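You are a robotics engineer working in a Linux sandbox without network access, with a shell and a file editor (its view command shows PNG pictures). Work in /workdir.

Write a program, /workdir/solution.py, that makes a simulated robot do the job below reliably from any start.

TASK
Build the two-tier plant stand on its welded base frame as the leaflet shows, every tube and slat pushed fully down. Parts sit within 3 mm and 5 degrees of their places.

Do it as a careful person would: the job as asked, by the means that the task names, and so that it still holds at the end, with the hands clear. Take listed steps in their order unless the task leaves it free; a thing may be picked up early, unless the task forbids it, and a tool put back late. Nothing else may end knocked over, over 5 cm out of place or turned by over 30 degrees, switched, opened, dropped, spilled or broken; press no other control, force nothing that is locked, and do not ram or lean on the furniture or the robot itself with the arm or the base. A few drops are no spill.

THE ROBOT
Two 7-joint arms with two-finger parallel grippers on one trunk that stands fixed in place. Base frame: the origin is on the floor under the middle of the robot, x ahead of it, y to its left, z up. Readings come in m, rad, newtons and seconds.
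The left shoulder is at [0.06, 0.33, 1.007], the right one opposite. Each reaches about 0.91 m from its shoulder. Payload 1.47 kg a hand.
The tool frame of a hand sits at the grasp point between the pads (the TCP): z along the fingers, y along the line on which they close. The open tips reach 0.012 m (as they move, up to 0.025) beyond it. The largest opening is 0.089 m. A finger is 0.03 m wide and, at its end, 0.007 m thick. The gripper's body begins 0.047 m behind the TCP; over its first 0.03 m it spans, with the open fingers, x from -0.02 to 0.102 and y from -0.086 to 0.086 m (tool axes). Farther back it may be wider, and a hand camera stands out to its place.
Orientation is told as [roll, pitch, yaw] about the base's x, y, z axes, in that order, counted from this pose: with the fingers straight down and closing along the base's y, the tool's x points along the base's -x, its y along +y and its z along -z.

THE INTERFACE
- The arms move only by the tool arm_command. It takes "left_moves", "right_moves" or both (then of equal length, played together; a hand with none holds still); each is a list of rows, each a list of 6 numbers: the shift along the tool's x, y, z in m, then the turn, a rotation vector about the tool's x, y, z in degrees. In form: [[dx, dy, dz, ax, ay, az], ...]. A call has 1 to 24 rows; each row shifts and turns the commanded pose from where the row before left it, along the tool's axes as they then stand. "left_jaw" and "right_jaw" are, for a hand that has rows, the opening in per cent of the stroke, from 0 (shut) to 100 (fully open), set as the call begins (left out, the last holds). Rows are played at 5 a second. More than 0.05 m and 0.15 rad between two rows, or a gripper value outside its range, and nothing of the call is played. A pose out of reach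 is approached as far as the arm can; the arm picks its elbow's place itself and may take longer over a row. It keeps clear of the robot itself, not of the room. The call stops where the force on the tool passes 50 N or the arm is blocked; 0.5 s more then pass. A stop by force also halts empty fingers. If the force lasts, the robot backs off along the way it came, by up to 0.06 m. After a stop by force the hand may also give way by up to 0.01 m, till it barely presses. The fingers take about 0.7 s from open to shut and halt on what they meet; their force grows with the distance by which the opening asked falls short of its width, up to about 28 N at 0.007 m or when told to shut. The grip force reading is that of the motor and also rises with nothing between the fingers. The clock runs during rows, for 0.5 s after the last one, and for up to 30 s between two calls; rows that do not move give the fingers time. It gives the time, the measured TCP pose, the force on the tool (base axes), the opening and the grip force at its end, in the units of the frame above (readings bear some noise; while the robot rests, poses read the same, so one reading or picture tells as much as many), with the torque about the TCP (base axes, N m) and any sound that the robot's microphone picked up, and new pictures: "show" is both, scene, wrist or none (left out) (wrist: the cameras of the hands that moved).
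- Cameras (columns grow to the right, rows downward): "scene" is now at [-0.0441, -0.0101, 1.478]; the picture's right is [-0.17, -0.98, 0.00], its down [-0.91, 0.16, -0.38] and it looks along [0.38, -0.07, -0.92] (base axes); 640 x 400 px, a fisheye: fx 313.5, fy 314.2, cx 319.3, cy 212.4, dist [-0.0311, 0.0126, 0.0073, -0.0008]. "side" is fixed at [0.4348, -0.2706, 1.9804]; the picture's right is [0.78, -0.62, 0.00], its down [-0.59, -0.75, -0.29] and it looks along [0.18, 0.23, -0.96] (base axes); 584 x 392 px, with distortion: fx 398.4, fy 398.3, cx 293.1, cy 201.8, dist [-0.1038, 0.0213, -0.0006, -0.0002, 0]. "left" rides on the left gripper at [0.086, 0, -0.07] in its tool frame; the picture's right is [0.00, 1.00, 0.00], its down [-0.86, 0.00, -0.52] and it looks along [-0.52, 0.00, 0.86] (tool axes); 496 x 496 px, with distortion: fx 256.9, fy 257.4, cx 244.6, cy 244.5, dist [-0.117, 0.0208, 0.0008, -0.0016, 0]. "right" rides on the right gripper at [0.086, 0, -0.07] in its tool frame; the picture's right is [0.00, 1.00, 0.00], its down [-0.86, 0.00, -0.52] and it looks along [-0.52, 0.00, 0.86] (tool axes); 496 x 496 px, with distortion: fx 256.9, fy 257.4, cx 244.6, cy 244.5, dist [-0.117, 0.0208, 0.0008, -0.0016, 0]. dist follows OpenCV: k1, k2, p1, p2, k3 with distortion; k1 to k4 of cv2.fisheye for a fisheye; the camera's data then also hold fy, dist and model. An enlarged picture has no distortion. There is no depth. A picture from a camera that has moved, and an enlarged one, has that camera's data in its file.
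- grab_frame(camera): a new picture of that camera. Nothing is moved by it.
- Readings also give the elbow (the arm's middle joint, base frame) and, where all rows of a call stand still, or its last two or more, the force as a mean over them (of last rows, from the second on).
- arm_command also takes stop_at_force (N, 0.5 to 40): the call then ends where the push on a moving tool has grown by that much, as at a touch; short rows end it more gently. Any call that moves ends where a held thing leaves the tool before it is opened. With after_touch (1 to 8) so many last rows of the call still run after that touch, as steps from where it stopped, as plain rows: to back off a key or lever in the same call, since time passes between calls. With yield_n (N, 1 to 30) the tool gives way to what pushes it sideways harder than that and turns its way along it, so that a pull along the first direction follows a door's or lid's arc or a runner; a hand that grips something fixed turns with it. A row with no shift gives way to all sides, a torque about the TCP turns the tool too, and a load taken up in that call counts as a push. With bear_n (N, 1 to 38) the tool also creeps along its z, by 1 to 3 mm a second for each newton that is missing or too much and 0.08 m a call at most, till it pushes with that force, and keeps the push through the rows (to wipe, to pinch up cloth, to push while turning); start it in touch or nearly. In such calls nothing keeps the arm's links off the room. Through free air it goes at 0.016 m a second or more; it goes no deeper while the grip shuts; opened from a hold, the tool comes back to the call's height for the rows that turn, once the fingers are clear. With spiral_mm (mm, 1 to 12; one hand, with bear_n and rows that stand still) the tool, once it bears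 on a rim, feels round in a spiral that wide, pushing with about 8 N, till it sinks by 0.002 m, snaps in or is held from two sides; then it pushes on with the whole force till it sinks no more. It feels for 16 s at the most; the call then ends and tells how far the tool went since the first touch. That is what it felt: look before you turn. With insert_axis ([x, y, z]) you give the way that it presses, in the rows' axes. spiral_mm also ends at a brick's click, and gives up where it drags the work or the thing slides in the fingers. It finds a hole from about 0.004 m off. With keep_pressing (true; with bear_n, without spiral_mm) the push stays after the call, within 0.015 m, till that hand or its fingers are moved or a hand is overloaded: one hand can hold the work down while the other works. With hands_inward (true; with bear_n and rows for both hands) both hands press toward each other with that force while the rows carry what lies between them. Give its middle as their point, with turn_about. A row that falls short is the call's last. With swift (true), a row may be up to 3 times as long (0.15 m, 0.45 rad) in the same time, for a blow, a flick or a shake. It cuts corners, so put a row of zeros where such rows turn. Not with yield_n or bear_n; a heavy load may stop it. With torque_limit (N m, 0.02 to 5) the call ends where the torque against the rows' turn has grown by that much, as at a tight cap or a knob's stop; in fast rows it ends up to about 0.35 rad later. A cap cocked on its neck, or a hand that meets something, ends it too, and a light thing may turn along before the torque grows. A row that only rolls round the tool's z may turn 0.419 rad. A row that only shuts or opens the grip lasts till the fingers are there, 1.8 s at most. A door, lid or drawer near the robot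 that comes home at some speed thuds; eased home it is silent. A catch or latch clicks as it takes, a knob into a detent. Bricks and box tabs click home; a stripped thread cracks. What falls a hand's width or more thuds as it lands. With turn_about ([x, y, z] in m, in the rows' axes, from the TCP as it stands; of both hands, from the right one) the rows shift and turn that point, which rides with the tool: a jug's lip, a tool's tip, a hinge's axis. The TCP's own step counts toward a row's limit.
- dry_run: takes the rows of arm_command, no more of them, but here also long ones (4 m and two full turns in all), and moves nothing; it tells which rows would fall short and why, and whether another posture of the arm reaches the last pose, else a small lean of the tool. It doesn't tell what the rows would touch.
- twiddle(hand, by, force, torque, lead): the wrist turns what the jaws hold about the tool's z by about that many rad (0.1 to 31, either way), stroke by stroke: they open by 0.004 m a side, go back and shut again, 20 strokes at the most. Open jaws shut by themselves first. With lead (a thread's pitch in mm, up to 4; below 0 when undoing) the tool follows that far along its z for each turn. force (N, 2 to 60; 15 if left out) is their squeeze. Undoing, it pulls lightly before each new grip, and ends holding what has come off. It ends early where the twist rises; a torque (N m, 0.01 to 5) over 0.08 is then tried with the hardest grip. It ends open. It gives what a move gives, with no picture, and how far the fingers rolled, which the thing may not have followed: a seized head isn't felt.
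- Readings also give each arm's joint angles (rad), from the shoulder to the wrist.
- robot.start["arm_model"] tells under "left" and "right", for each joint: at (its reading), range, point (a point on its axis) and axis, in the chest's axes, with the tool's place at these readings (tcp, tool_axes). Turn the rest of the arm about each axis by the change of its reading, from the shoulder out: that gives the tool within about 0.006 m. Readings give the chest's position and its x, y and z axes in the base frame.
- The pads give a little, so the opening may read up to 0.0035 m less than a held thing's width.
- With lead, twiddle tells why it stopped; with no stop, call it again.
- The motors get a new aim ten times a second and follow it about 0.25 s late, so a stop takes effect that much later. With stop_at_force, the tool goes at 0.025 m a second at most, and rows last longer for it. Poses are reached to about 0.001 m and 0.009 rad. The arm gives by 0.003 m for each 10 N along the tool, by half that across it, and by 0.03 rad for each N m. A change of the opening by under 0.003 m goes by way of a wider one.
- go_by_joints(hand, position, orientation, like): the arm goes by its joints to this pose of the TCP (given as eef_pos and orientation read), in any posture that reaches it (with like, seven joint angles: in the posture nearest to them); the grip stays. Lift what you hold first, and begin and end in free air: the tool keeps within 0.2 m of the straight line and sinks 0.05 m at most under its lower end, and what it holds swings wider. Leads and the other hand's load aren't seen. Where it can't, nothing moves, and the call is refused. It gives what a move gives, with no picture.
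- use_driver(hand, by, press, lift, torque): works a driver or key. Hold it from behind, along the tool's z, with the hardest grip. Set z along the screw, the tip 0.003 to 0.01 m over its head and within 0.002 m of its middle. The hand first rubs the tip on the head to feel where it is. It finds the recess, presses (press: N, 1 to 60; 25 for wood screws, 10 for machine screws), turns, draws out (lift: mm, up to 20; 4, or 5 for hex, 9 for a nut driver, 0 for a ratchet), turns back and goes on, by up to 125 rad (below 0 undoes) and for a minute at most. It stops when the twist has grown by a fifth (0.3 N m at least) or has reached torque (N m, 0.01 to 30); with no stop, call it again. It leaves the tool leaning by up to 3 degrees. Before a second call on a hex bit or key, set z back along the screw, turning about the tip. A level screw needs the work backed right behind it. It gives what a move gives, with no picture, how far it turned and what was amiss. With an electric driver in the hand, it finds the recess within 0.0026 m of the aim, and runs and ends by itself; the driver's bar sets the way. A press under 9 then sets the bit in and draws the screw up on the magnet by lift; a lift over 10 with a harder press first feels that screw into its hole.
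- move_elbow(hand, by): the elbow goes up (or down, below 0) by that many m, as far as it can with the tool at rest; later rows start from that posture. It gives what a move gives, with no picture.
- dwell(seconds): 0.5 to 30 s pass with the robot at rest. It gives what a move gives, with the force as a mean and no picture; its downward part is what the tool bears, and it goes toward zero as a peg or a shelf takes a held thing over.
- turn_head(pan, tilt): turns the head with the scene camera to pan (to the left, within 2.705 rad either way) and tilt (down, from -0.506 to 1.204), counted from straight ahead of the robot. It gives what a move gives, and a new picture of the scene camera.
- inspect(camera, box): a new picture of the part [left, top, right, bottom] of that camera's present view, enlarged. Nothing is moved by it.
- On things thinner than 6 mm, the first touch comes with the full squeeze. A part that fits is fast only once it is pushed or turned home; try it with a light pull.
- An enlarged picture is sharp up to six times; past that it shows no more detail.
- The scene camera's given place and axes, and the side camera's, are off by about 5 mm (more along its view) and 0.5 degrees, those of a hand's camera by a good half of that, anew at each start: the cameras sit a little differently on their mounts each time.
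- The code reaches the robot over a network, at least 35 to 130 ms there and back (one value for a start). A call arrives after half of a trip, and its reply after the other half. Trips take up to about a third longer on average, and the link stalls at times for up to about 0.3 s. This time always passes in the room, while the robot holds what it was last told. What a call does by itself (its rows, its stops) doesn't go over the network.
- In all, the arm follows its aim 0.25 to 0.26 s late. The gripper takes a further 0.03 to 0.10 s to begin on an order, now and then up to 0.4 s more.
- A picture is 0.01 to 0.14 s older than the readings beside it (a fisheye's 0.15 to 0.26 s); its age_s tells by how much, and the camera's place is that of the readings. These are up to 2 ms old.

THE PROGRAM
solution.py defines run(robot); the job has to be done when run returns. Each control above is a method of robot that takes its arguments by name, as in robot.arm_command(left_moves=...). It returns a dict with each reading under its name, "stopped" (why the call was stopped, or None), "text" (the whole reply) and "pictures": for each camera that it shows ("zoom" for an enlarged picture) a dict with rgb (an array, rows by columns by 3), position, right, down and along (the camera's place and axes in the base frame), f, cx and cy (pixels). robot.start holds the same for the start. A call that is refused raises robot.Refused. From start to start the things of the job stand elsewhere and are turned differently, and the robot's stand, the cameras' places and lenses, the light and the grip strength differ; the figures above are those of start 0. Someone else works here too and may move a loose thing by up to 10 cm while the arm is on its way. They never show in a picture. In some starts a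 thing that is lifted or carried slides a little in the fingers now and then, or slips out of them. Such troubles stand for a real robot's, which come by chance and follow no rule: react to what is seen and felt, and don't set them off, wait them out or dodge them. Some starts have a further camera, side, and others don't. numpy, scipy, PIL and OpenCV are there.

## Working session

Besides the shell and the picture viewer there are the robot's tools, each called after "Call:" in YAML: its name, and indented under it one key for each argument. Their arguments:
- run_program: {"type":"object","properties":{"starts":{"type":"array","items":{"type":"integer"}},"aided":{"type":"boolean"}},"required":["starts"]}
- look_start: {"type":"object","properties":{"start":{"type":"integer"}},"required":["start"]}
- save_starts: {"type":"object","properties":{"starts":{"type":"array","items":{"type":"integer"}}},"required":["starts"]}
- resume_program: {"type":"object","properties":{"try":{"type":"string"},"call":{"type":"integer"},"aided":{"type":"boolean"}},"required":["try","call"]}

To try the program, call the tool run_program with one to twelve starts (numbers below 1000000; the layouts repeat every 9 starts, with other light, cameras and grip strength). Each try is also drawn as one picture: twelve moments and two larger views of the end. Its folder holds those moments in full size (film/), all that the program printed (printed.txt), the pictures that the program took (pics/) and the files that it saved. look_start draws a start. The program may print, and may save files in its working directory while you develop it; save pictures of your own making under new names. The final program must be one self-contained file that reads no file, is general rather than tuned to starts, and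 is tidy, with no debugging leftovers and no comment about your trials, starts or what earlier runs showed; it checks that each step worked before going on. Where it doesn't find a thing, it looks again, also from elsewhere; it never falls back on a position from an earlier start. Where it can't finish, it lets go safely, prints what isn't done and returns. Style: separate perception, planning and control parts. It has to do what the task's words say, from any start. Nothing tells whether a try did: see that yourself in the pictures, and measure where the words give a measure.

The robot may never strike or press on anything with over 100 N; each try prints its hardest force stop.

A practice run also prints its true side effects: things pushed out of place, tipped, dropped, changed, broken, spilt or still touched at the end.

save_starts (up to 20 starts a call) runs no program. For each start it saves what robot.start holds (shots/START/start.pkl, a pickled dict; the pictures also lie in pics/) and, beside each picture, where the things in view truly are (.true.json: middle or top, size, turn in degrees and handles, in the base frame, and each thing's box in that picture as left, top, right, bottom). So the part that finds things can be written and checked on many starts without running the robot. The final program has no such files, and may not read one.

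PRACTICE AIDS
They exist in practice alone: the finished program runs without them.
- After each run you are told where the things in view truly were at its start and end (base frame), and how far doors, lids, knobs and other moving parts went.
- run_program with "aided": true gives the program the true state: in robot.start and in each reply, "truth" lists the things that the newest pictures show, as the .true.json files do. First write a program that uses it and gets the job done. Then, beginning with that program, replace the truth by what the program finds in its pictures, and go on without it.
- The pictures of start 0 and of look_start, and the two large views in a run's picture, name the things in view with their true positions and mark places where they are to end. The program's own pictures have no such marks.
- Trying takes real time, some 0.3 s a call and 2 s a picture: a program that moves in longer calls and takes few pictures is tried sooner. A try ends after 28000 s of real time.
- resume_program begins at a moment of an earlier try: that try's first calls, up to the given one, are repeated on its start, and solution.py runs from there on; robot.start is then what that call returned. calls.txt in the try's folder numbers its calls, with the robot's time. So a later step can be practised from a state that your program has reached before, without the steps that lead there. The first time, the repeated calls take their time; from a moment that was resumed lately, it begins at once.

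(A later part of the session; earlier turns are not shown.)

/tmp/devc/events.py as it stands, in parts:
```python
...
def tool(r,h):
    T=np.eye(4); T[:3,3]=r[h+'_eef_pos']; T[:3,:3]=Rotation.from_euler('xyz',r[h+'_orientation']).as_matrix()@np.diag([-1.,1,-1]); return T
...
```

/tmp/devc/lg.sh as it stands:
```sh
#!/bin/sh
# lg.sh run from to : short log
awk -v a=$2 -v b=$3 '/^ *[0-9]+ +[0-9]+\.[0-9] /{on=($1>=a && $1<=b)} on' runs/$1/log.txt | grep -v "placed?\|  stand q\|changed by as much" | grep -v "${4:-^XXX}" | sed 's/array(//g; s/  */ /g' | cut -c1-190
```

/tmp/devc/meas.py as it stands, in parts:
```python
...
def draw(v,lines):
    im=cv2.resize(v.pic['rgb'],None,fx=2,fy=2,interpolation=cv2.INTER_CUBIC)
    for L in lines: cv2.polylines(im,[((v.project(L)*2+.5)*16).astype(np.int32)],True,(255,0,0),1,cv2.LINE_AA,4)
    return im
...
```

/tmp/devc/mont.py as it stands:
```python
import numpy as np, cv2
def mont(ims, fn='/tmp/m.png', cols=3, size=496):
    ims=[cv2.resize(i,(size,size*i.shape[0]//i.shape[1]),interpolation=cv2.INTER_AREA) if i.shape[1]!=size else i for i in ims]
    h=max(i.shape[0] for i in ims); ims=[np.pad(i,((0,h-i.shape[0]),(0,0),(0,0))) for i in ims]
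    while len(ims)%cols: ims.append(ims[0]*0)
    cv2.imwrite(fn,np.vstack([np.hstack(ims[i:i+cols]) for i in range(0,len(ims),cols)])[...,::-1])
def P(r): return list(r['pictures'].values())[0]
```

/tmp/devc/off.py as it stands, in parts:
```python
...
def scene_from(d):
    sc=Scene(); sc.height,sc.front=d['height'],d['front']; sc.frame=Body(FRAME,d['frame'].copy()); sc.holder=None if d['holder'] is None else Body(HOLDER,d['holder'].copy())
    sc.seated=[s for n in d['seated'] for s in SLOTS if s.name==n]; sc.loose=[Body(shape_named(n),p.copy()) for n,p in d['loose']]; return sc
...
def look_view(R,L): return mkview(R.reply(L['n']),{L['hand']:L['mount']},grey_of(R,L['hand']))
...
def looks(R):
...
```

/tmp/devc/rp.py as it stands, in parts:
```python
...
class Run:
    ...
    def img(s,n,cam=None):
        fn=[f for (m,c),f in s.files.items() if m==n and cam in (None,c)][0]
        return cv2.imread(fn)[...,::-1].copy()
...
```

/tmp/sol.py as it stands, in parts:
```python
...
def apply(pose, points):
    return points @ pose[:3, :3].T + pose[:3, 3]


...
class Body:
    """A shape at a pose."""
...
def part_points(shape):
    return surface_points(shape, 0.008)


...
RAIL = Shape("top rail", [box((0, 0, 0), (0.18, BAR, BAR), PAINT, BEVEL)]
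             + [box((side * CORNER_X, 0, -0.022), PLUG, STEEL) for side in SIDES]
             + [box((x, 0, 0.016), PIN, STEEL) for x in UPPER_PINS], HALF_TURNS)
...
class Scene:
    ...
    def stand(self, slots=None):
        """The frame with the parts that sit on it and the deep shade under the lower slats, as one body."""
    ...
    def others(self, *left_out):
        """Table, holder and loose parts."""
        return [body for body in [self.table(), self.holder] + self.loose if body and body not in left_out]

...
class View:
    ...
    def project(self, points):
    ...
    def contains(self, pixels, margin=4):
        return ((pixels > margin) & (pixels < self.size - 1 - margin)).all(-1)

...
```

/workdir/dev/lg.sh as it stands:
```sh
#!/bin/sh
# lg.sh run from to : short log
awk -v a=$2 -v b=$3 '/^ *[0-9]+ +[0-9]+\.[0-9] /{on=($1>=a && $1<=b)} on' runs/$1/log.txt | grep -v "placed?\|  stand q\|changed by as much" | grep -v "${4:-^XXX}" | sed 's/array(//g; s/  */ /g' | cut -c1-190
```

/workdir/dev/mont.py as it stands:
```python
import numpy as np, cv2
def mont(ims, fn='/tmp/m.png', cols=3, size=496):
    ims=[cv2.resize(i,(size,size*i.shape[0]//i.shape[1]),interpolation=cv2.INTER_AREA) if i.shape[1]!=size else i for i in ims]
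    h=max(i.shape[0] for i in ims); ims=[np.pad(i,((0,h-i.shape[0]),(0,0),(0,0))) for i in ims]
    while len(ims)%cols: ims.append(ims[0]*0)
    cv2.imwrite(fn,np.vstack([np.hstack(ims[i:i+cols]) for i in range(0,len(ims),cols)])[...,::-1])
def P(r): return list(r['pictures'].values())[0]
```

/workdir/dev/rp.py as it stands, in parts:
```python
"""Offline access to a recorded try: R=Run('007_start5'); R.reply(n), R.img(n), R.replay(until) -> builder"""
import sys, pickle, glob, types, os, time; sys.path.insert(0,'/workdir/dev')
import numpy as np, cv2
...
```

Call:
run_program:
  starts: [23,24,25,26,27,28,29,30]
  aided: true

```text
start 23: the program ran to its end; ended at 1018 s after 508 calls; force stops 0; side effects: none; picture: runs/013_start23/film.png
truly, at the start (base frame, m): upright tube middle [0.623, -0.21, 0.808], turned -88.0 degrees; upright tube middle [0.625, -0.274, 0.808], turned -88.0 degrees; upright tube middle [0.674, -0.208, 0.808], turned -88.0 degrees; upright tube middle [0.677, -0.272, 0.808], turned -88.0 degrees; top rail middle [0.79, -0.203, 0.776], turned -88.0 degrees; top rail middle [0.793, -0.267, 0.776], turned -88.0 degrees; wooden slat middle [0.658, 0.171, 0.747], turned 6.0 degrees; wooden slat middle [0.718, 0.25, 0.747], turned -7.0 degrees; wooden slat middle [0.694, 0.316, 0.747], turned 0.0 degrees; wooden slat middle [0.753, 0.382, 0.747], turned 1.0 degrees; wooden slat middle [0.742, 0.486, 0.747], turned -24.0 degrees; wooden slat middle [0.775, -0.344, 0.747], turned 4.0 degrees; wooden slat middle [0.66, -0.429, 0.747], turned -15.0 degrees; workshop door middle [-0.001, -0.727, 1.023], turned to 0.0 degrees (shut 0.0, open 95.0); welded base frame middle [0.755, 0.0, 0.764], turned -90.0 degrees
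truly, at the end (base frame, m): upright tube middle [0.736, 0.098, 0.824], turned -90.0 degrees; upright tube middle [0.576, 0.098, 0.824], turned 0.0 degrees; upright tube middle [0.736, -0.102, 0.824], turned -90.0 degrees; upright tube middle [0.576, -0.102, 0.824], turned 0.0 degrees; top rail middle [0.656, 0.098, 0.888], turned 90.0 degrees; top rail middle [0.655, -0.102, 0.888], turned -90.0 degrees; wooden slat middle [0.702, -0.002, 0.771], turned -90.0 degrees; wooden slat middle [0.656, -0.002, 0.771], turned -90.0 degrees; wooden slat middle [0.725, -0.001, 0.911], turned -90.0 degrees; wooden slat middle [0.679, -0.002, 0.911], turned -90.0 degrees; wooden slat middle [0.587, -0.002, 0.911], turned -90.0 degrees; wooden slat middle [0.61, -0.002, 0.771], turned 90.0 degrees; wooden slat middle [0.632, -0.001, 0.911], turned 90.0 degrees; wooden parts holder middle [0.746, -0.237, 0.751], turned -88.0 degrees
truly, parts that move: workshop door turns from 0 (shut) to 95 (open) degrees: 0 at the start, 0 to 0 on the way, 0 at the end
setback: test drop
setback: the slat was put down, to be taken anew
setback: test drop
setback: test drop
setback: the top rail couldn't be gripped where it lay, and was drawn aside
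the plant stand is built

start 24: the program ran to its end; ended at 1069 s after 443 calls; force stops 0; side effects: stand post on the floor; picture: runs/013_start24/film.png
truly, at the start (base frame, m): upright tube middle [0.55, -0.207, 0.808], turned -87.0 degrees; upright tube middle [0.554, -0.271, 0.808], turned -87.0 degrees; upright tube middle [0.602, -0.204, 0.808], turned -87.0 degrees; upright tube middle [0.606, -0.268, 0.808], turned -87.0 degrees; top rail middle [0.718, -0.197, 0.776], turned -87.0 degrees; top rail middle [0.722, -0.261, 0.776], turned -87.0 degrees; wooden slat middle [0.654, 0.186, 0.747], turned 10.0 degrees; wooden slat middle [0.73, 0.256, 0.747], turned 2.0 degrees; wooden slat middle [0.737, 0.312, 0.747], turned 1.0 degrees; wooden slat middle [0.777, 0.373, 0.747], turned 6.0 degrees; wooden slat middle [0.826, 0.482, 0.747], turned 19.0 degrees; wooden slat middle [0.764, -0.345, 0.747], turned 3.0 degrees; wooden slat middle [0.758, -0.434, 0.747], turned -8.0 degrees; workshop door middle [-0.001, -0.727, 1.023], turned to 0.0 degrees (shut 0.0, open 95.0); welded base frame middle [0.755, 0.0, 0.764], turned -90.0 degrees
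truly, at the end (base frame, m): upright tube middle [0.739, 0.107, 0.824], turned 0.0 degrees; upright tube middle [0.579, 0.108, 0.824], turned 0.0 degrees; upright tube middle [0.738, -0.093, 0.824], turned -91.0 degrees; upright tube middle [0.037, -0.243, 0.01], turned -87.0 degrees; top rail middle [0.718, -0.197, 0.776], turned -87.0 degrees; top rail middle [0.722, -0.261, 0.776], turned -87.0 degrees; wooden slat middle [0.705, 0.007, 0.771], turned -90.0 degrees; wooden slat middle [0.659, 0.008, 0.771], turned -90.0 degrees; wooden slat middle [0.613, 0.008, 0.771], turned -90.0 degrees; wooden slat middle [0.777, 0.373, 0.747], turned 6.0 degrees; wooden slat middle [0.826, 0.482, 0.747], turned 19.0 degrees; wooden slat middle [0.764, -0.345, 0.747], turned 3.0 degrees; wooden slat middle [0.758, -0.434, 0.747], turned -8.0 degrees; wooden parts holder middle [0.674, -0.231, 0.751], turned -87.0 degrees
truly, parts that move: workshop door turns from 0 (shut) to 95 (open) degrees: 0 at the start, 0 to 0 on the way, 0 at the end
setback: the fingers met something beside the slat
setback: test drop
setback: no part is to be had for upright 4
setback: no part is to be had for upright 4
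setback: no part is to be had for upright 4
setback: no part is to be had for upright 4
not done: upright 4, top rail 1, top rail 2, top slat 1, top slat 2, top slat 3, top slat 4

start 25: the program ran to its end; ended at 1150 s after 474 calls; force stops 0; side effects: none; picture: runs/013_start25/film.png
truly, at the start (base frame, m): upright tube middle [0.549, -0.182, 0.808], turned -94.0 degrees; upright tube middle [0.545, -0.246, 0.808], turned -94.0 degrees; upright tube middle [0.601, -0.186, 0.808], turned -94.0 degrees; upright tube middle [0.597, -0.25, 0.808], turned -94.0 degrees; top rail middle [0.717, -0.193, 0.776], turned -94.0 degrees; top rail middle [0.712, -0.257, 0.776], turned -94.0 degrees; wooden slat middle [0.736, 0.152, 0.747], turned 0.0 degrees; wooden slat middle [0.739, 0.236, 0.747], turned -8.0 degrees; wooden slat middle [0.772, 0.327, 0.747], turned -2.0 degrees; wooden slat middle [0.731, 0.384, 0.747], turned -3.0 degrees; wooden slat middle [0.767, 0.48, 0.747], turned 19.0 degrees; wooden slat middle [0.782, -0.333, 0.747], turned 5.0 degrees; wooden slat middle [0.743, -0.431, 0.747], turned -11.0 degrees; workshop door middle [-0.001, -0.727, 1.023], turned to 0.0 degrees (shut 0.0, open 95.0); welded base frame middle [0.755, 0.0, 0.764], turned -90.0 degrees
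truly, at the end (base frame, m): upright tube middle [0.738, 0.115, 0.824], turned -90.0 degrees; upright tube middle [0.578, 0.116, 0.824], turned -90.0 degrees; upright tube middle [0.737, -0.084, 0.824], turned -90.0 degrees; upright tube middle [0.577, -0.084, 0.824], turned -90.0 degrees; top rail middle [0.753, -0.028, 0.775], turned 13.0 degrees; top rail middle [0.658, 0.116, 0.888], turned -90.0 degrees; wooden slat middle [0.703, 0.016, 0.771], turned -90.0 degrees; wooden slat middle [0.657, 0.016, 0.771], turned -90.0 degrees; wooden slat middle [0.611, 0.017, 0.771], turned -90.0 degrees; wooden slat middle [0.731, 0.384, 0.747], turned -3.0 degrees; wooden slat middle [0.767, 0.48, 0.747], turned 19.0 degrees; wooden slat middle [0.782, -0.333, 0.747], turned 5.0 degrees; wooden slat middle [0.743, -0.431, 0.747], turned -11.0 degrees; wooden parts holder middle [0.669, -0.222, 0.751], turned -94.0 degrees
truly, parts that move: workshop door turns from 0 (shut) to 95 (open) degrees: 0 at the start, 0 to 0 on the way, 0 at the end
setback: test drop
setback: test drop
setback: the top rail couldn't be gripped where it lay, and was drawn aside
setback: the top rail couldn't be gripped where it lay, and was drawn aside
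setback: no part is to be had for top rail 2
setback: the top rail couldn't be gripped where it lay, and was drawn aside
setback: no part is to be had for top rail 2
setback: the top rail couldn't be gripped where it lay, and was drawn aside
setback: no part is to be had for top rail 2
setback: the top rail couldn't be gripped where it lay, and was drawn aside
setback: no part is to be had for top rail 2
not done: top rail 2, top slat 1, top slat 2, top slat 3, top slat 4

start 26: the program ran to its end; ended at 1742 s after 801 calls; force stops 0; side effects: none; picture: runs/013_start26/film.png
truly, at the start (base frame, m): upright tube middle [0.574, -0.156, 0.808], turned -94.0 degrees; upright tube middle [0.569, -0.22, 0.808], turned -94.0 degrees; upright tube middle [0.625, -0.16, 0.808], turned -94.0 degrees; upright tube middle [0.621, -0.224, 0.808], turned -94.0 degrees; top rail middle [0.741, -0.168, 0.776], turned -94.0 degrees; top rail middle [0.737, -0.232, 0.776], turned -94.0 degrees; wooden slat middle [0.653, 0.174, 0.747], turned -7.0 degrees; wooden slat middle [0.777, 0.255, 0.747], turned 4.0 degrees; wooden slat middle [0.752, 0.315, 0.747], turned -2.0 degrees; wooden slat middle [0.779, 0.382, 0.747], turned 4.0 degrees; wooden slat middle [0.765, 0.476, 0.747], turned -2.0 degrees; wooden slat middle [0.834, -0.336, 0.747], turned 3.0 degrees; wooden slat middle [0.774, -0.446, 0.747], turned 31.0 degrees; welded base frame middle [0.755, 0.0, 0.764], turned -90.0 degrees; wooden parts holder middle [0.693, -0.197, 0.751], turned -94.0 degrees
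truly, at the end (base frame, m): upright tube middle [0.731, 0.142, 0.824], turned -86.0 degrees; upright tube middle [0.571, 0.132, 0.824], turned -86.0 degrees; upright tube middle [0.683, -0.136, 0.755], turned 82.0 degrees; upright tube middle [0.584, -0.068, 0.824], turned -86.0 degrees; top rail middle [0.651, 0.137, 0.888], turned -86.0 degrees; top rail middle [0.624, -0.445, 0.75], turned -45.0 degrees; wooden slat middle [0.703, 0.041, 0.771], turned -86.0 degrees; wooden slat middle [0.658, 0.038, 0.771], turned -86.0 degrees; wooden slat middle [0.612, 0.034, 0.771], turned -86.0 degrees; wooden slat middle [0.779, 0.382, 0.747], turned 4.0 degrees; wooden slat middle [0.765, 0.476, 0.747], turned -2.0 degrees; wooden slat middle [0.834, -0.336, 0.747], turned 3.0 degrees; wooden slat middle [0.774, -0.446, 0.747], turned 31.0 degrees; wooden parts holder middle [0.679, -0.223, 0.751], turned -98.0 degrees
setback: test drop
setback: test drop
setback: the top rail couldn't be gripped where it lay, and was drawn aside
setback: the right arm refused a move: the rows must be a list of 1 to 24 entries
setback: the top rail couldn't be gripped where it lay, and was drawn aside
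setback: the top rail couldn't be gripped where it lay, and was drawn aside
setback: the top rail couldn't be gripped where it lay, and was drawn aside
setback: the top rail couldn't be gripped where it lay, and was drawn aside
setback: the top rail couldn't be gripped where it lay, and was drawn aside
setback: the fingers met something beside the top rail
setback: the fingers met something beside the top rail
setback: the top rail couldn't be gripped where it lay, and was drawn aside
setback: the top rail couldn't be gripped where it lay, and was drawn aside
setback: the top rail couldn't be gripped where it lay, and was drawn aside
setback: the top rail couldn't be gripped where it lay, and was drawn aside
setback: the top rail couldn't be gripped where it lay, and was drawn aside
setback: the top rail couldn't be gripped where it lay, and was drawn aside
setback: the fingers met something beside the top rail
setback: the fingers met something beside the top rail
setback: the top rail couldn't be gripped where it lay, and was drawn aside
setback: the top rail was put down, to be taken anew
not done: top rail 2, top slat 1, top slat 2, top slat 3, top slat 4

start 27: the program ran to its end; ended at 800 s after 436 calls; force stops 0; side effects: none; picture: runs/013_start27/film.png
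truly, at the start (base frame, m): upright tube middle [0.569, -0.203, 0.808], turned -89.0 degrees; upright tube middle [0.57, -0.267, 0.808], turned -89.0 degrees; upright tube middle [0.621, -0.202, 0.808], turned -89.0 degrees; upright tube middle [0.622, -0.266, 0.808], turned -89.0 degrees; top rail middle [0.737, -0.201, 0.776], turned -89.0 degrees; top rail middle [0.738, -0.265, 0.776], turned -89.0 degrees; wooden slat middle [0.677, 0.187, 0.747], turned 2.0 degrees; wooden slat middle [0.75, 0.253, 0.747], turned -7.0 degrees; wooden slat middle [0.74, 0.324, 0.747], turned 2.0 degrees; wooden slat middle [0.732, 0.39, 0.747], turned 0.0 degrees; wooden slat middle [0.855, 0.456, 0.747], turned -7.0 degrees; wooden slat middle [0.729, -0.338, 0.747], turned -2.0 degrees; wooden slat middle [0.738, -0.426, 0.747], turned -8.0 degrees; workshop door middle [-0.001, -0.727, 1.023], turned to 0.0 degrees (shut 0.0, open 95.0)
truly, at the end (base frame, m): upright tube middle [0.738, 0.101, 0.824], turned 0.0 degrees; upright tube middle [0.578, 0.102, 0.824], turned 0.0 degrees; upright tube middle [0.737, -0.099, 0.824], turned -90.0 degrees; upright tube middle [0.577, -0.098, 0.824], turned 0.0 degrees; top rail middle [0.658, 0.101, 0.888], turned -90.0 degrees; top rail middle [0.657, -0.099, 0.888], turned -90.0 degrees; wooden slat middle [0.704, 0.001, 0.771], turned -90.0 degrees; wooden slat middle [0.658, 0.001, 0.771], turned -90.0 degrees; wooden slat middle [0.612, 0.001, 0.771], turned -90.0 degrees; wooden slat middle [0.681, 0.0, 0.911], turned -90.0 degrees; wooden slat middle [0.589, 0.001, 0.911], turned -90.0 degrees; wooden slat middle [0.726, 0.001, 0.911], turned 90.0 degrees; wooden slat middle [0.635, 0.001, 0.911], turned 90.0 degrees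; wooden parts holder middle [0.691, -0.234, 0.751], turned -89.0 degrees
truly, parts that move: workshop door turns from 0 (shut) to 95 (open) degrees: 0 at the start, 0 to 0 on the way, 0 at the end
setback: test drop
setback: test drop
setback: test drop
the plant stand is built

start 28: the program ran to its end; ended at 1074 s after 561 calls; force stops 0; side effects: none; picture: runs/013_start28/film.png
truly, at the start (base frame, m): upright tube middle [0.571, -0.18, 0.808], turned -91.0 degrees; upright tube middle [0.57, -0.244, 0.808], turned -91.0 degrees; upright tube middle [0.623, -0.181, 0.808], turned -91.0 degrees; upright tube middle [0.622, -0.245, 0.808], turned -91.0 degrees; top rail middle [0.739, -0.184, 0.776], turned -91.0 degrees; top rail middle [0.738, -0.248, 0.776], turned -91.0 degrees; wooden slat middle [0.756, 0.192, 0.747], turned -1.0 degrees; wooden slat middle [0.764, 0.243, 0.747], turned 2.0 degrees; wooden slat middle [0.745, 0.32, 0.747], turned 6.0 degrees; wooden slat middle [0.764, 0.386, 0.747], turned 1.0 degrees; wooden slat middle [0.761, 0.467, 0.747], turned 5.0 degrees; wooden slat middle [0.739, -0.325, 0.747], turned -4.0 degrees; wooden slat middle [0.716, -0.436, 0.747], turned 16.0 degrees; wooden parts holder middle [0.692, -0.215, 0.751], turned -91.0 degrees
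truly, at the end (base frame, m): upright tube middle [0.741, 0.117, 0.824], turned 0.0 degrees; upright tube middle [0.581, 0.118, 0.824], turned 0.0 degrees; upright tube middle [0.739, -0.082, 0.824], turned 180.0 degrees; upright tube middle [0.579, -0.081, 0.824], turned -90.0 degrees; top rail middle [0.661, 0.118, 0.888], turned -90.0 degrees; top rail middle [0.659, -0.082, 0.888], turned -90.0 degrees; wooden slat middle [0.591, 0.019, 0.911], turned -91.0 degrees; wooden slat middle [0.66, 0.019, 0.771], turned -90.0 degrees; wooden slat middle [0.614, 0.019, 0.771], turned -90.0 degrees; wooden slat middle [0.728, 0.018, 0.912], turned -90.0 degrees; wooden slat middle [0.637, 0.018, 0.911], turned -90.0 degrees; wooden slat middle [0.706, 0.018, 0.771], turned 89.0 degrees; wooden slat middle [0.682, 0.018, 0.912], turned 90.0 degrees; wooden parts holder middle [0.692, -0.217, 0.751], turned -91.0 degrees
setback: the slat isn't where it was
setback: the part slipped out of the left hand
setback: test drop
setback: test drop
setback: the upright couldn't be gripped where it lay, and was drawn aside
setback: test drop
setback: the top rail couldn't be gripped where it lay, and was drawn aside
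the plant stand is built

start 29: the program ran to its end; ended at 830 s after 454 calls; force stops 0; side effects: none; picture: runs/013_start29/film.png
truly, at the start (base frame, m): upright tube middle [0.565, -0.207, 0.808], turned -91.0 degrees; upright tube middle [0.564, -0.271, 0.808], turned -91.0 degrees; upright tube middle [0.617, -0.208, 0.808], turned -91.0 degrees; upright tube middle [0.616, -0.272, 0.808], turned -91.0 degrees; top rail middle [0.733, -0.211, 0.776], turned -91.0 degrees; top rail middle [0.732, -0.275, 0.776], turned -91.0 degrees; wooden slat middle [0.758, 0.172, 0.747], turned -12.0 degrees; wooden slat middle [0.753, 0.245, 0.747], turned -1.0 degrees; wooden slat middle [0.717, 0.315, 0.747], turned -6.0 degrees; wooden slat middle [0.75, 0.379, 0.747], turned -3.0 degrees; wooden slat middle [0.707, 0.446, 0.747], turned -8.0 degrees; wooden slat middle [0.795, -0.345, 0.747], turned -1.0 degrees; wooden slat middle [0.644, -0.426, 0.747], turned 9.0 degrees; wooden parts holder middle [0.686, -0.242, 0.751], turned -91.0 degrees; welded base frame middle [0.755, 0.0, 0.764], turned -90.0 degrees
truly, at the end (base frame, m): upright tube middle [0.74, 0.102, 0.824], turned 0.0 degrees; upright tube middle [0.58, -0.098, 0.824], turned 90.0 degrees; upright tube middle [0.74, -0.098, 0.824], turned -180.0 degrees; upright tube middle [0.58, 0.102, 0.824], turned 0.0 degrees; top rail middle [0.66, 0.102, 0.888], turned -90.0 degrees; top rail middle [0.66, -0.098, 0.888], turned -90.0 degrees; wooden slat middle [0.706, 0.002, 0.771], turned -90.0 degrees; wooden slat middle [0.66, 0.002, 0.771], turned -90.0 degrees; wooden slat middle [0.615, 0.002, 0.771], turned -90.0 degrees; wooden slat middle [0.683,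 0.003, 0.911], turned -90.0 degrees; wooden slat middle [0.591, 0.003, 0.911], turned -90.0 degrees; wooden slat middle [0.637, 0.002, 0.911], turned 90.0 degrees; wooden slat middle [0.729, 0.002, 0.911], turned 90.0 degrees; wooden parts holder middle [0.686, -0.248, 0.751], turned -91.0 degrees
setback: test drop
setback: test drop
setback: test drop
the plant stand is built

start 30: the program ran to its end; ended at 800 s after 442 calls; force stops 0; side effects: none; picture: runs/013_start30/film.png
truly, at the start (base frame, m): upright tube middle [0.585, -0.163, 0.808], turned -100.0 degrees; upright tube middle [0.574, -0.226, 0.808], turned -100.0 degrees; upright tube middle [0.636, -0.172, 0.808], turned -100.0 degrees; upright tube middle [0.625, -0.235, 0.808], turned -100.0 degrees; top rail middle [0.75, -0.192, 0.776], turned -100.0 degrees; top rail middle [0.739, -0.255, 0.776], turned -100.0 degrees; wooden slat middle [0.684, 0.165, 0.747], turned 6.0 degrees; wooden slat middle [0.685, 0.254, 0.747], turned 1.0 degrees; wooden slat middle [0.733, 0.318, 0.747], turned 4.0 degrees; wooden slat middle [0.748, 0.376, 0.747], turned 0.0 degrees; wooden slat middle [0.705, 0.452, 0.747], turned 6.0 degrees; wooden slat middle [0.846, -0.345, 0.747], turned -2.0 degrees; wooden slat middle [0.709, -0.441, 0.747], turned 16.0 degrees
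truly, at the end (base frame, m): upright tube middle [0.737, 0.12, 0.824], turned -90.0 degrees; upright tube middle [0.737, -0.08, 0.824], turned 180.0 degrees; upright tube middle [0.577, 0.12, 0.824], turned -90.0 degrees; upright tube middle [0.577, -0.08, 0.824], turned -90.0 degrees; top rail middle [0.657, 0.12, 0.888], turned -90.0 degrees; top rail middle [0.657, -0.08, 0.888], turned -90.0 degrees; wooden slat middle [0.704, 0.02, 0.771], turned -90.0 degrees; wooden slat middle [0.657, 0.02, 0.771], turned -90.0 degrees; wooden slat middle [0.611, 0.02, 0.771], turned -90.0 degrees; wooden slat middle [0.725, 0.02, 0.911], turned -90.0 degrees; wooden slat middle [0.634, 0.02, 0.911], turned -90.0 degrees; wooden slat middle [0.588, 0.021, 0.911], turned 90.0 degrees; wooden slat middle [0.68, 0.02, 0.911], turned 90.0 degrees; wooden parts holder middle [0.699, -0.216, 0.751], turned -100.0 degrees
setback: test drop
setback: test drop
setback: test drop
the plant stand is built
```

```bash
cd /workdir; grep -E "DROP" runs/013_start*/log.txt | cut -c1-110; grep -B6 -A3 "DROP" runs/013_start24/log.txt | cut -c1-220; cat /tmp/s3.txt | grep -E "MISSED|GHOST|False|Error"; wc -l /tmp/s3.txt; for s in 25 26; do echo == $s; awk '/DROP top/{f=1} f' runs/013_start$s/log.txt | grep -E "MOVE|PRINT|^ +top rail" | cut -c1-190 | grep -v "drawn aside"; done
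```

```text
runs/013_start23/log.txt:  98  192.7 DROP slat at 0.94 [609.1   6.4 833.7]
runs/013_start23/log.txt: 255  497.9 DROP upright at -0.13 [ 668.2 -272.9  882.3]
runs/013_start23/log.txt: 310  604.0 DROP top rail at 0.82 [671.   52.1 956. ]
runs/013_start24/log.txt: 226  389.9 DROP upright at 0.42 [ 580.4 -199.2  883.9]
runs/013_start25/log.txt: 143  268.5 DROP upright at 0.29 [ 621.5 -149.2  888.9]
runs/013_start25/log.txt: 244  462.1 DROP top rail at 0.57 [678.9 -35.2 953.4]
runs/013_start26/log.txt: 139  258.9 DROP upright at 0.18 [ 644.3 -139.5  907.4]
runs/013_start26/log.txt: 262  468.5 DROP top rail at 0.64 [ 684.2 -140.7  953.9]
runs/013_start27/log.txt: 100  190.2 DROP slat at 0.72 [640.2  80.7 833.3]
runs/013_start27/log.txt: 227  422.4 DROP upright at 0.90 [ 606.1 -154.   914.2]
runs/013_start27/log.txt: 307  571.0 DROP top rail at 1.04 [652.2 -99.2 955.7]
runs/013_start28/log.txt: 125  253.5 DROP slat at 0.94 [658.5  20.7 834.2]
runs/013_start28/log.txt: 225  431.0 DROP upright at 0.51 [ 690.  -137.6  913.2]
runs/013_start28/log.txt: 382  729.3 DROP top rail at 0.70 [ 680.3 -136.7  955.1]
runs/013_start29/log.txt:  79  151.1 DROP slat at 0.88 [666.2  23.5 833.9]
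runs/013_start29/log.txt: 201  372.4 DROP upright at 0.15 [ 587.  -196.7  893. ]
runs/013_start29/log.txt: 305  573.9 DROP top rail at 0.32 [ 727.3 -283.7  945. ]
runs/013_start30/log.txt:  55  111.5 DROP slat at 0.49 [691.   90.5 834.8]
runs/013_start30/log.txt: 191  352.6 DROP upright at 0.60 [653.9  40.1 906.2]
runs/013_start30/log.txt: 290  527.5 DROP top rail at 0.20 [ 733.1 -254.5  924.5]
 212  367.7 PRINT upright 3 is in place
 212  367.7 MOVE ('right', 'upright', array([ 606.1, -267.6,  807.9]), (3, 30, 0), 0.036, '->', 'upright 4', (90, 30, 0), np.float64(0.0)) 0.2s
 221  380.3   inhand upright [-0.2  0.3 -0.5  0.3  0.3  0.1] q0.60 m0.08 [0.2 0.5 0.3]
 222  382.3   route [([598, -269, 883], False), ([580, -200, 883], False), ([608, -144, 916], False), ([608, -144, 916], False)] 2.5s
 225  388.7   reply arm_command {'right_jaw': 26.966292134831463}  ['heard: thud'] [-0.7, -0.3, 0.4] [0.0, 0.4, -0.5]
 226  389.9   reply arm_command {}  ['heard: thud'] [0.0, -0.7, 0.2] [0.5, 0.7, 0.3]
 226  389.9 DROP upright at 0.42 [ 580.4 -199.2  883.9]
 226  389.9 PRINT setback: test drop
 247  423.1   stand q0.97 m0.03 [659.3   8.3  -0.3]
 247  423.1   placed? upright 3 [-0.4 -0.2 -1.  -0.2 -0.2 -0.1] q0.95 m0.00 e1.2
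010_start1 397 True 28s ['MISSED upright [0.62, -0.134, 0.75] -100.0 90', 'upright e1 tilt69', 'upright e2 tilt29', 'top rail e1 tilt4']
73 /tmp/s3.txt
== 25
 244  462.1 PRINT setback: test drop
                 top rail [ 712.3 -256.7  782.2] x[10. -1. -0.] z[ 0. -0. 10.]
                 top rail [742.7 -21.1 778. ] x[ 5.  8. -2.] z[-8.  5.  3.]
 264  494.0 MOVE ('DRAG', 'left', 'top rail', array([742.7, -21.1, 778. ]), (-30, 30, 0), array([-10.,  10.,   0.])) 17.1s
                 top rail [ 712.3 -256.6  782.3] x[10. -1. -0.] z[ 0. -0. 10.]
                 top rail [747.2 -22.9 777.4] x[ 5.  8. -2.] z[-7.  6.  3.]
 289  567.8 MOVE ('DRAG', 'right', 'top rail', array([747.2, -22.9, 777.4]), (-30, 45, 0), array([-10.,  20.,   0.])) 19.1s
                 top rail [ 712.4 -256.5  781.8] x[10. -1. -0.] z[ 0. -0. 10.]
                 top rail [748.  -23.2 777.3] x[ 6.  8. -2.] z[-7.  6.  3.]
 315  636.8 MOVE ('right', 'top rail', array([ 712.4, -256.5,  781.8]), (-4, 30, 0), 0.036, '->', 'top rail 1', (0, 30, 0), np.float64(0.0)) 59.6s
 337  707.4 PRINT top rail 1 is in place
 337  707.4 MOVE None 98.8s
 337  707.4 PRINT setback: no part is to be had for top rail 2
                 top rail [748.1 -23.  777.1] x[ 6.  8. -2.] z[-7.  6.  3.]
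 357  770.3 MOVE ('DRAG', 'right', 'top rail', array([748.1, -23. , 777.1]), (60, 15, 0), array([-10.,  20.,   0.])) 22.4s
                 top rail [749.1 -22.6 777. ] x[ 6.  8. -2.] z[-7.  6.  3.]
 384  847.3 MOVE None 103.7s
 384  847.3 PRINT setback: no part is to be had for top rail 2
                 top rail [749.2 -22.4 777. ] x[ 6.  8. -2.] z[-7.  6.  3.]
 402  907.6 MOVE ('DRAG', 'right', 'top rail', array([749.2, -22.4, 777. ]), (60, 15, 0), array([-10.,  20.,   0.])) 19.5s
                 top rail [749.7 -22.5 776.9] x[ 6.  8. -2.] z[-7.  6.  3.]
 428  976.9 MOVE None 90.7s
 428  976.9 PRINT setback: no part is to be had for top rail 2
                 top rail [750.1 -22.5 776.9] x[ 6.  8. -2.] z[-7.  6.  3.]
 446 1037.6 MOVE ('DRAG', 'left', 'top rail', array([750.1, -22.5, 776.9]), (0, 30, 0), array([-10.,  20.,   0.])) 19.6s
                 top rail [748.7 -23.5 776.9] x[ 6.  8. -2.] z[-7.  6.  3.]
 472 1115.2 MOVE None 101.2s
 472 1115.2 PRINT setback: no part is to be had for top rail 2
 474 1150.4 PRINT not done: top rail 2, top slat 1, top slat 2, top slat 3, top slat 4
== 26
 262  468.5 PRINT setback: test drop
                 top rail [ 698.3 -108.3  752.3] x[-10.   0.   0.] z[ 0. 10. -2.]
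 282  498.6 MOVE ('DRAG', 'right', 'top rail', array([ 698.3, -108.3,  752.3]), (60, 60, 0), array([ 90., -10.,   0.])) 7.4s
                 top rail [ 789.3 -116.   751.5] x[10. -0.  0.] z[ 0. 10. -0.]
 308  574.3 MOVE ('DRAG', 'right', 'top rail', array([ 789.3, -116. ,  751.5]), (60, 60, 0), array([-150.,   10.,    0.])) 5.2s
 314  598.5 PRINT setback: the right arm refused a move: the rows must be a list of 1 to 24 entries
                 top rail [ 789.6 -115.8  751.2] x[10. -0.  0.] z[ 0. 10. -0.]
 333  629.9 MOVE ('DRAG', 'right', 'top rail', array([ 789.6, -115.8,  751.2]), (60, 45, 0), array([30., 10.,  0.])) 11.0s
                 top rail [ 816.3 -106.5  750.1] x[10.  0.  0.] z[-0. 10. -0.]
 359  696.0 MOVE ('DRAG', 'right', 'top rail', array([ 816.3, -106.5,  750.1]), (60, 45, 0), array([  0., -10.,   0.])) 5.2s
                 top rail [ 816.4 -112.3  750.1] x[10. -0.  0.] z[ 0. 10. -0.]
 385  757.8 MOVE ('DRAG', 'right', 'top rail', array([ 816.4, -112.3,  750.1]), (60, 60, 0), array([-110.,    0.,    0.])) 5.2s
                 top rail [ 709.9 -112.4  750.6] x[-10.   1.   0.] z[ 1. 10. -0.]
 411  818.5 MOVE ('DRAG', 'right', 'top rail', array([ 709.9, -112.4,  750.6]), (60, 60, 0), array([90.,  0.,  0.])) 10.3s
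                 top rail [ 800.2 -111.6  750.2] x[-10.   1.   0.] z[ 1. 10. -0.]
 437  886.5 MOVE ('DRAG', 'right', 'top rail', array([ 800.2, -111.6,  750.2]), (60, 45, 0), array([-50., -10.,   0.])) 6.4s
                 top rail [ 754.7 -119.7  750.3] x[-10.   1.   0.] z[ 1. 10.  0.]
 463  955.0 MOVE ('right', 'top rail', array([ 754.7, -119.7,  750.3]), (-4, 20, 0), 0.03, '->', 'top rail 2', (-20, 90, -90), np.float64(4.25)) 0.6s
 470  981.2 PRINT setback: the fingers met something beside the top rail
                 top rail [ 754.8 -119.9  750.1] x[-10.   1.  -0.] z[ 1. 10.  0.]
 491 1015.4 MOVE ('right', 'top rail', array([ 754.8, -119.9,  750.1]), (-4, 20, 0), 0.03, '->', 'top rail 2', (-20, 90, -90), np.float64(4.25)) 0.4s
 498 1033.0 PRINT setback: the fingers met something beside the top rail
                 top rail [ 754.8 -119.8  750.1] x[-10.   1.   0.] z[ 1. 10.  0.]
 519 1066.2 MOVE ('DRAG', 'right', 'top rail', array([ 754.8, -119.8,  750.1]), (30, 45, 0), array([ 10., -10.,   0.])) 13.8s
                 top rail [ 765.8 -126.5  750.2] x[-10.   1.  -0.] z[ 1. 10.  0.]
 545 1130.0 MOVE ('DRAG', 'right', 'top rail', array([ 765.8, -126.5,  750.2]), (60, 30, 0), array([ 10., -10.,   0.])) 6.1s
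                 top rail [ 776.8 -134.1  750.2] x[-10.   2.   0.] z[ 2. 10.  0.]
 571 1188.4 MOVE ('DRAG', 'right', 'top rail', array([ 776.8, -134.1,  750.2]), (60, 30, 0), array([30., 10.,  0.])) 9.3s
                 top rail [ 807.9 -123.   750.1] x[-10.   2.  -0.] z[ 2. 10. -0.]
 597 1247.9 MOVE ('DRAG', 'right', 'top rail', array([ 807.9, -123. ,  750.1]), (30, 45, 0), array([-40., -20.,   0.])) 5.2s
                 top rail [ 771.1 -142.4  750.4] x[-10.   3.   0.] z[ 3. 10.  0.]
 623 1322.7 MOVE ('DRAG', 'right', 'top rail', array([ 771.1, -142.4,  750.4]), (30, 30, 0), array([ 50., -10.,   0.])) 7.6s
                 top rail [ 820.8 -150.1  750.1] x[-10.   3.   0.] z[ 3. 10.  0.]
 649 1387.0 MOVE ('DRAG', 'right', 'top rail', array([ 820.8, -150.1,  750.1]), (30, 30, 0), array([-60.,   0.,   0.])) 6.4s
                 top rail [ 763.4 -148.6  750.1] x[-10.   3.   0.] z[ 3. 10. -0.]
 675 1449.6 MOVE ('right', 'top rail', array([ 763.4, -148.6,  750.1]), (164, 15, 0), 0.03, '->', 'top rail 2', (165, 90, 90), np.float64(5.12)) 0.5s
 684 1475.0 PRINT setback: the fingers met something beside the top rail
                 top rail [ 763.1 -148.6  750.2] x[-10.   3.   0.] z[ 3. 10. -0.]
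 705 1510.4 MOVE ('right', 'top rail', array([ 763.1, -148.6,  750.2]), (164, 15, 0), 0.036, '->', 'top rail 2', (165, 90, 90), np.float64(5.12)) 0.4s
 713 1530.5 PRINT setback: the fingers met something beside the top rail
                 top rail [ 763.2 -148.9  750.2] x[-10.   3.   0.] z[ 3. 10. -0.]
 734 1566.6 MOVE ('DRAG', 'right', 'top rail', array([ 763.2, -148.9,  750.2]), (30, 30, 0), array([ 60., -20.,   0.])) 7.1s
                 top rail [ 825.2 -167.6  750.1] x[-9.  4. -0.] z[4. 9. 0.]
 760 1625.7 MOVE ('right', 'top rail', array([ 825.2, -167.6,  750.1]), (-21, 20, 0), 0.036, '->', 'top rail 2', (-20, 90, -90), np.float64(2.75)) 0.3s
 798 1735.5 PRINT setback: the top rail was put down, to be taken anew
 801 1741.5 PRINT not done: top rail 2, top slat 1, top slat 2, top slat 3, top slat 4
```

```bash
cd /workdir && cat > dev/crop.py <<'E'
"""usage: crop.py RUN x y z from to [max] : crops of the looks in a range of calls about a point -> /tmp/a.png"""
import sys; sys.path.insert(0,'/workdir/dev')
from rp import *; from off import *
R=Run(sys.argv[1]); p=np.array(sys.argv[2:5],float); a,b=int(sys.argv[5]),int(sys.argv[6]); ims=[]
for L in looks(R):
    if L['kind']=='look' and a<=L['n']<=b:
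        v=look_view(R,L); u=v.project(p)
        if not v.contains(u,30): continue
        c=(u*2).astype(int)+900; im=np.pad(cv2.resize(R.img(L['n']),None,fx=2,fy=2,interpolation=cv2.INTER_CUBIC),((900,900),(900,900),(0,0)))
        im=im[c[1]-170:c[1]+170,c[0]-190:c[0]+190].copy(); cv2.putText(im,'%d %s'%(L['n'],L['hand'][0]),(3,14),0,0.5,(255,0,0)); ims.append((np.linalg.norm(v.eye-p),im))
ims=[i for _,i in sorted(ims,key=lambda t:t[0])[:int(sys.argv[7]) if len(sys.argv)>7 else 6]]
while len(ims)%3: ims.append(ims[0]*0)
cv2.imwrite('/tmp/a.png',np.vstack([np.hstack(ims[i:i+3]) for i in range(0,len(ims),3)])[...,::-1])
E
python dev/crop.py 013_start25 0.743 -0.02 0.778 245 264; cp /tmp/a.png /tmp/b.png; python dev/crop.py 013_start26 0.7 -0.11 0.75 263 282 3;  cp /tmp/a.png /tmp/c.png; python dev/crop.py 013_start26 0.76 -0.13 0.75 676 684 3; python -c "
import cv2,numpy as np; cv2.imwrite('/tmp/a.png',np.vstack([cv2.imread('/tmp/c.png'),cv2.imread('/tmp/a.png')]))"; dev/lg.sh 013_start26 760 801 | cut -c1-230; dev/lg.sh 013_start26 675 684 | cut -c1-230
```

```text
 760 1625.7 STOCK True 12.0s frame [656.6 26. 740.3 0. 0. -0.3] holder [ 679.2 -222.3 -8.4] seated 8 
 slat [779. 382.9 748. ] x[10. 1. 0.] z[-0. 0. 10.]
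 slat [ 834.1 -335.7 746.8] x[10. 0. 0.] z[-0. -0. 10.]
 slat [765.5 475.6 748.5] x[10. -0. -0.] z[ 0. -0. 10.]
 slat [ 773.9 -445.7 747.2] x[9. 5. 0.] z[ 0. -0. 10.]
 top rail [ 825.2 -167.6 750.1] x[-9. 4. -0.] z[4. 9. 0.]
 760 1625.7 MOVE ('right', 'top rail', [ 825.2, -167.6, 750.1]), (-21, 20, 0), 0.036, '->', 'top rail 2', (-20, 90, -90), np.float64(2.75)) 0.3s
 769 1654.5 inhand top rail [-0.1 0.3 1.1 0. -0.2 -0.2] q0.67 m0.08 [0.3 0.6 0.4]
 770 1656.5 route [([821, -166, 902], False), ([652, -104, 946], True), ([652, -104, 946], False)] 3.7s
 774 1667.2 inhand top rail [ 0. 0. 0. 0. -0. -0.] q0.00 m0.00 [0.8 0.8 0.4]
 778 1688.5 SPIRAL
 781 1691.8 inhand top rail [ 0. 0. -0. 0. 0. 0.] q0.00 m0.00 [0.8 0.8 0.4]
 784 1705.9 reply arm_command {'bear_n': 18, 'spiral_mm': 5, 'insert_axis': [0.017999028015746266, 0.9998043598867888, -0.008202252242927786]} stopped in row 3 (right hand): it sank and bear
 784 1705.9 SPIRAL
 787 1709.4 inhand top rail [ 0. -0. 0. 0. 0. -0.] q0.00 m0.00 [0.8 0.8 0.4]
 790 1718.3 reply arm_command {'bear_n': 18, 'spiral_mm': 5, 'insert_axis': [-0.0029999955000019896, 0.9999762573710631, -0.006203605496876411]} stopped in row 3 (right hand): it sank and be
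 790 1718.3 SPIRAL
 791 1719.8 seat False [12.2 14.3 39.7 6.4 4.7 3.7]
 791 1719.8 route [([666, -90, 938], False), ([617, -442, 938], False), ([617, -442, 805], False)] 3.0s
 793 1727.9 reply arm_command {} ['heard: thud'] [0.2, -0.2, -0.2] [0.0, -0.1, -1.6]
 798 1735.5 PRINT setback: the top rail was put down, to be taken anew
 801 1741.5 PRINT not done: top rail 2, top slat 1, top slat 2, top slat 3, top slat 4
 801 1741.5 cpu 433.713098841
 675 1449.6 STOCK True 10.1s frame [656.7 26.1 740.3 0. 0. -0.3] holder [ 679.2 -218.4 -6.9] seated 8 
 slat [779.2 383.3 747.8] x[10. 1. 0.] z[-0. 0. 10.]
 slat [ 834.3 -335.6 747. ] x[10. 0. 0.] z[-0. -0. 10.]
 slat [765.4 475.9 748.6] x[10. -0. -0.] z[ 0. -0. 10.]
 slat [ 773.8 -445.6 747.5] x[9. 5. 0.] z[ 0. -0. 10.]
 top rail [ 763.4 -148.6 750.1] x[-10. 3. 0.] z[ 3. 10. -0.]
 675 1449.6 MOVE ('right', 'top rail', [ 763.4, -148.6, 750.1]), (164, 15, 0), 0.03, '->', 'top rail 2', (165, 90, 90), np.float64(5.12)) 0.5s
 684 1475.0 PRINT setback: the fingers met something beside the top rail
```

View /tmp/b.png

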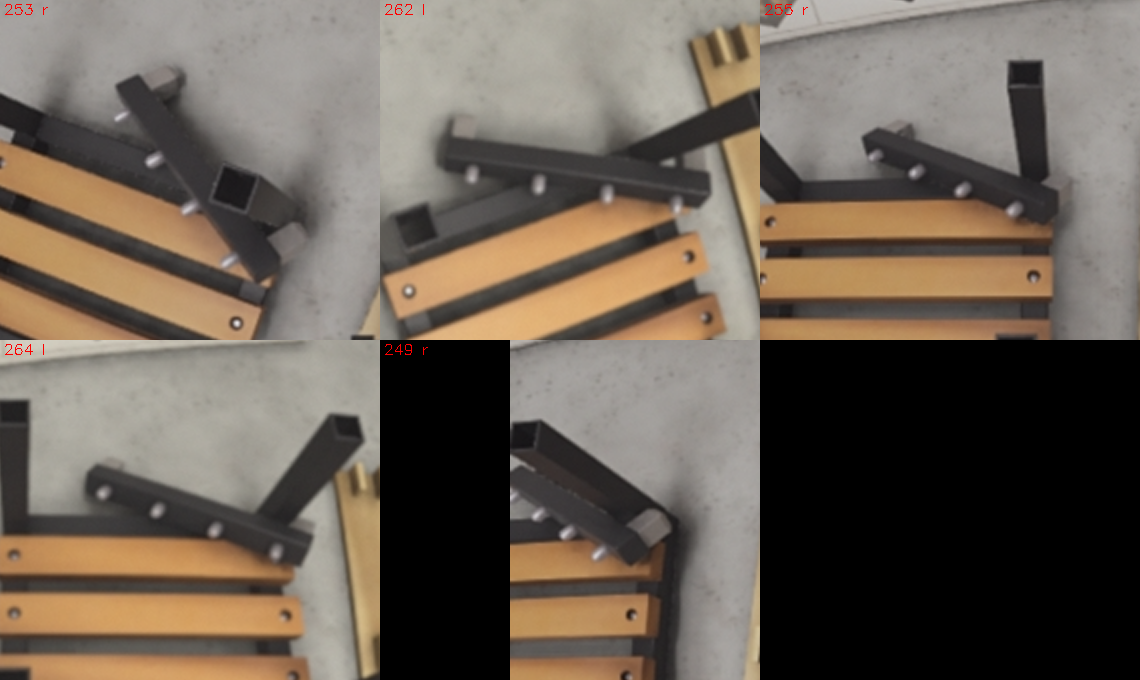

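View /tmp/a.png

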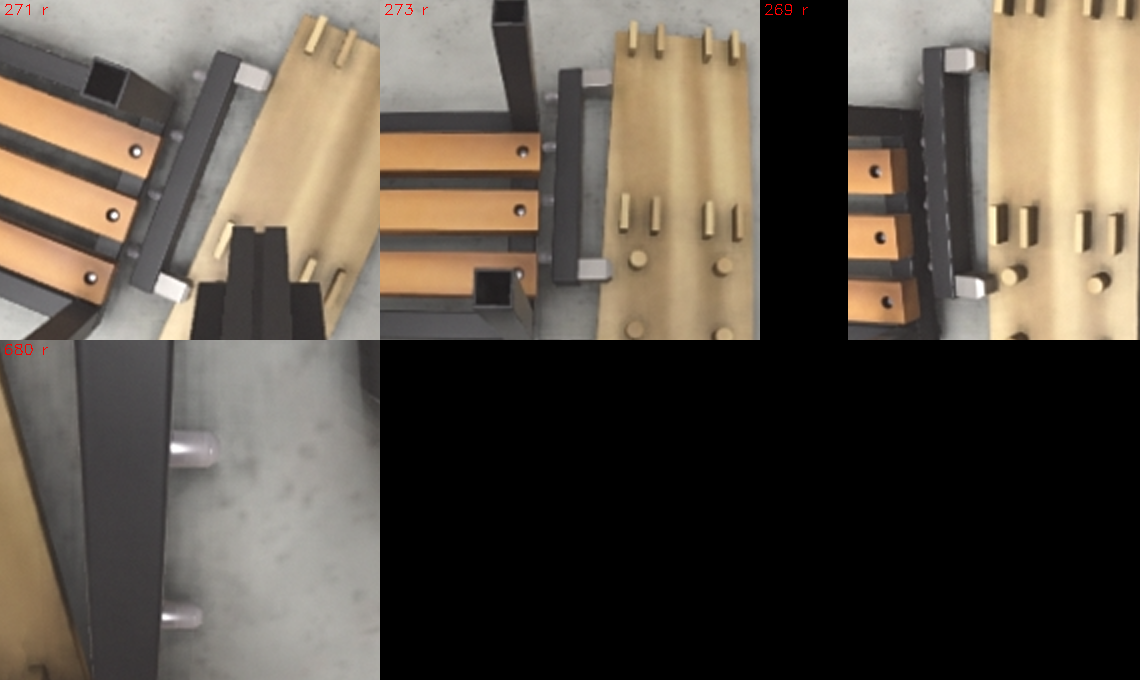

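```bash
cd /workdir && awk '$1>=770 && $1<=791' runs/013_start26/log.txt | grep -v "^  *[a-z]" | cut -c1-330; python - <<'E'
import sys; sys.path.insert(0,'/workdir/dev')
from rp import *; from off import *
ims=[]
for name,ns in (('013_start26',(774,781,787)),('013_start23',None),('013_start28',None),('013_start29',None),('013_start30',None),('013_start27',None)):
    R=Run(name)
    for L in looks(R):
        if L['kind']=='look' and L['where']=='seat' and L['load'][0]=='top rail' and (ns is None or L['n'] in ns):
            v=look_view(R,L)
            if abs(v.tool[2,1])<0.8: continue
            sc=scene_from(L['scene']); B=Body(RAIL,v.tool@L['load'][1])
            im=draw(v,[B,sc.stand()],sc.others(),1)
            for p in v.project(apply(B.pose,part_points(RAIL)))[::3]: cv2.circle(im,tuple(np.rint(p).astype(int).tolist()),0,(255,255,0))
            cv2.putText(im,'%s %d'%(name[4:],L['n']),(3,14),0,0.5,(255,0,0)); ims.append(im)
ims=ims[:6]
while len(ims)%3: ims.append(ims[0]*0)
cv2.imwrite('/tmp/a.png',np.vstack([np.hstack(ims[i:i+3]) for i in range(0,len(ims),3)])[...,::-1])
E
```

```text
 770 1656.5   route [([821, -166, 902], False), ([652, -104, 946], True), ([652, -104, 946], False)] 3.7s
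 774 1667.2   inhand top rail [ 0.  0.  0.  0. -0. -0.] q0.00 m0.00 [0.8 0.8 0.4]
 774 1667.2   stand q0.81 m0.06 [658.2  39.3   4.2]
 777 1671.6   reply arm_command {'stop_at_force': 12} stopped in row 7 (right hand): the force on the tool changed by as much as was asked; the  [] [-0.7, 0.1, 0.6] [0.4, 0.7, 1.0]
 778 1688.5   SPIRAL
 781 1691.8   inhand top rail [ 0.  0. -0.  0.  0.  0.] q0.00 m0.00 [0.8 0.8 0.4]
 781 1691.8   stand q0.95 m0.04 [658.   40.1   4.1]
 783 1695.0   reply arm_command {'stop_at_force': 12} stopped in row 7 (right hand): the force on the tool changed by as much as was asked; the  [] [0.3, 0.2, -0.1] [0.0, 0.2, 1.3]
 784 1705.9   reply arm_command {'bear_n': 18, 'spiral_mm': 5, 'insert_axis': [0.017999028015746266, 0.9998043598867888, -0.008202252242927786]} stopped in row 3 (right hand): it sank and bears again, or is held from two sides; the com [] [0.6, 0.6, 0.1] [0.0, -0.2, 1.0]
 784 1705.9   SPIRAL
 787 1709.4   inhand top rail [ 0. -0.  0.  0.  0. -0.] q0.00 m0.00 [0.8 0.8 0.4]
 787 1709.4   stand q0.95 m0.04 [658.   40.2   4.1]
 789 1712.4   reply arm_command {'stop_at_force': 12} stopped in row 6 (right hand): the force on the tool changed by as much as was asked; the  [] [-0.3, -1.2, -0.1] [0.5, 0.1, 0.5]
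 790 1718.3   reply arm_command {'bear_n': 18, 'spiral_mm': 5, 'insert_axis': [-0.0029999955000019896, 0.9999762573710631, -0.006203605496876411]} stopped in row 3 (right hand): it sank and bears again, or is held from two sides; the com [] [-0.1, 0.6, 0.1] [1.1, 0.2, 1.7]
 790 1718.3   SPIRAL
 791 1719.8   seat False [12.2 14.3 39.7  6.4  4.7  3.7]
 791 1719.8   route [([666, -90, 938], False), ([617, -442, 938], False), ([617, -442, 805], False)] 3.0s
```

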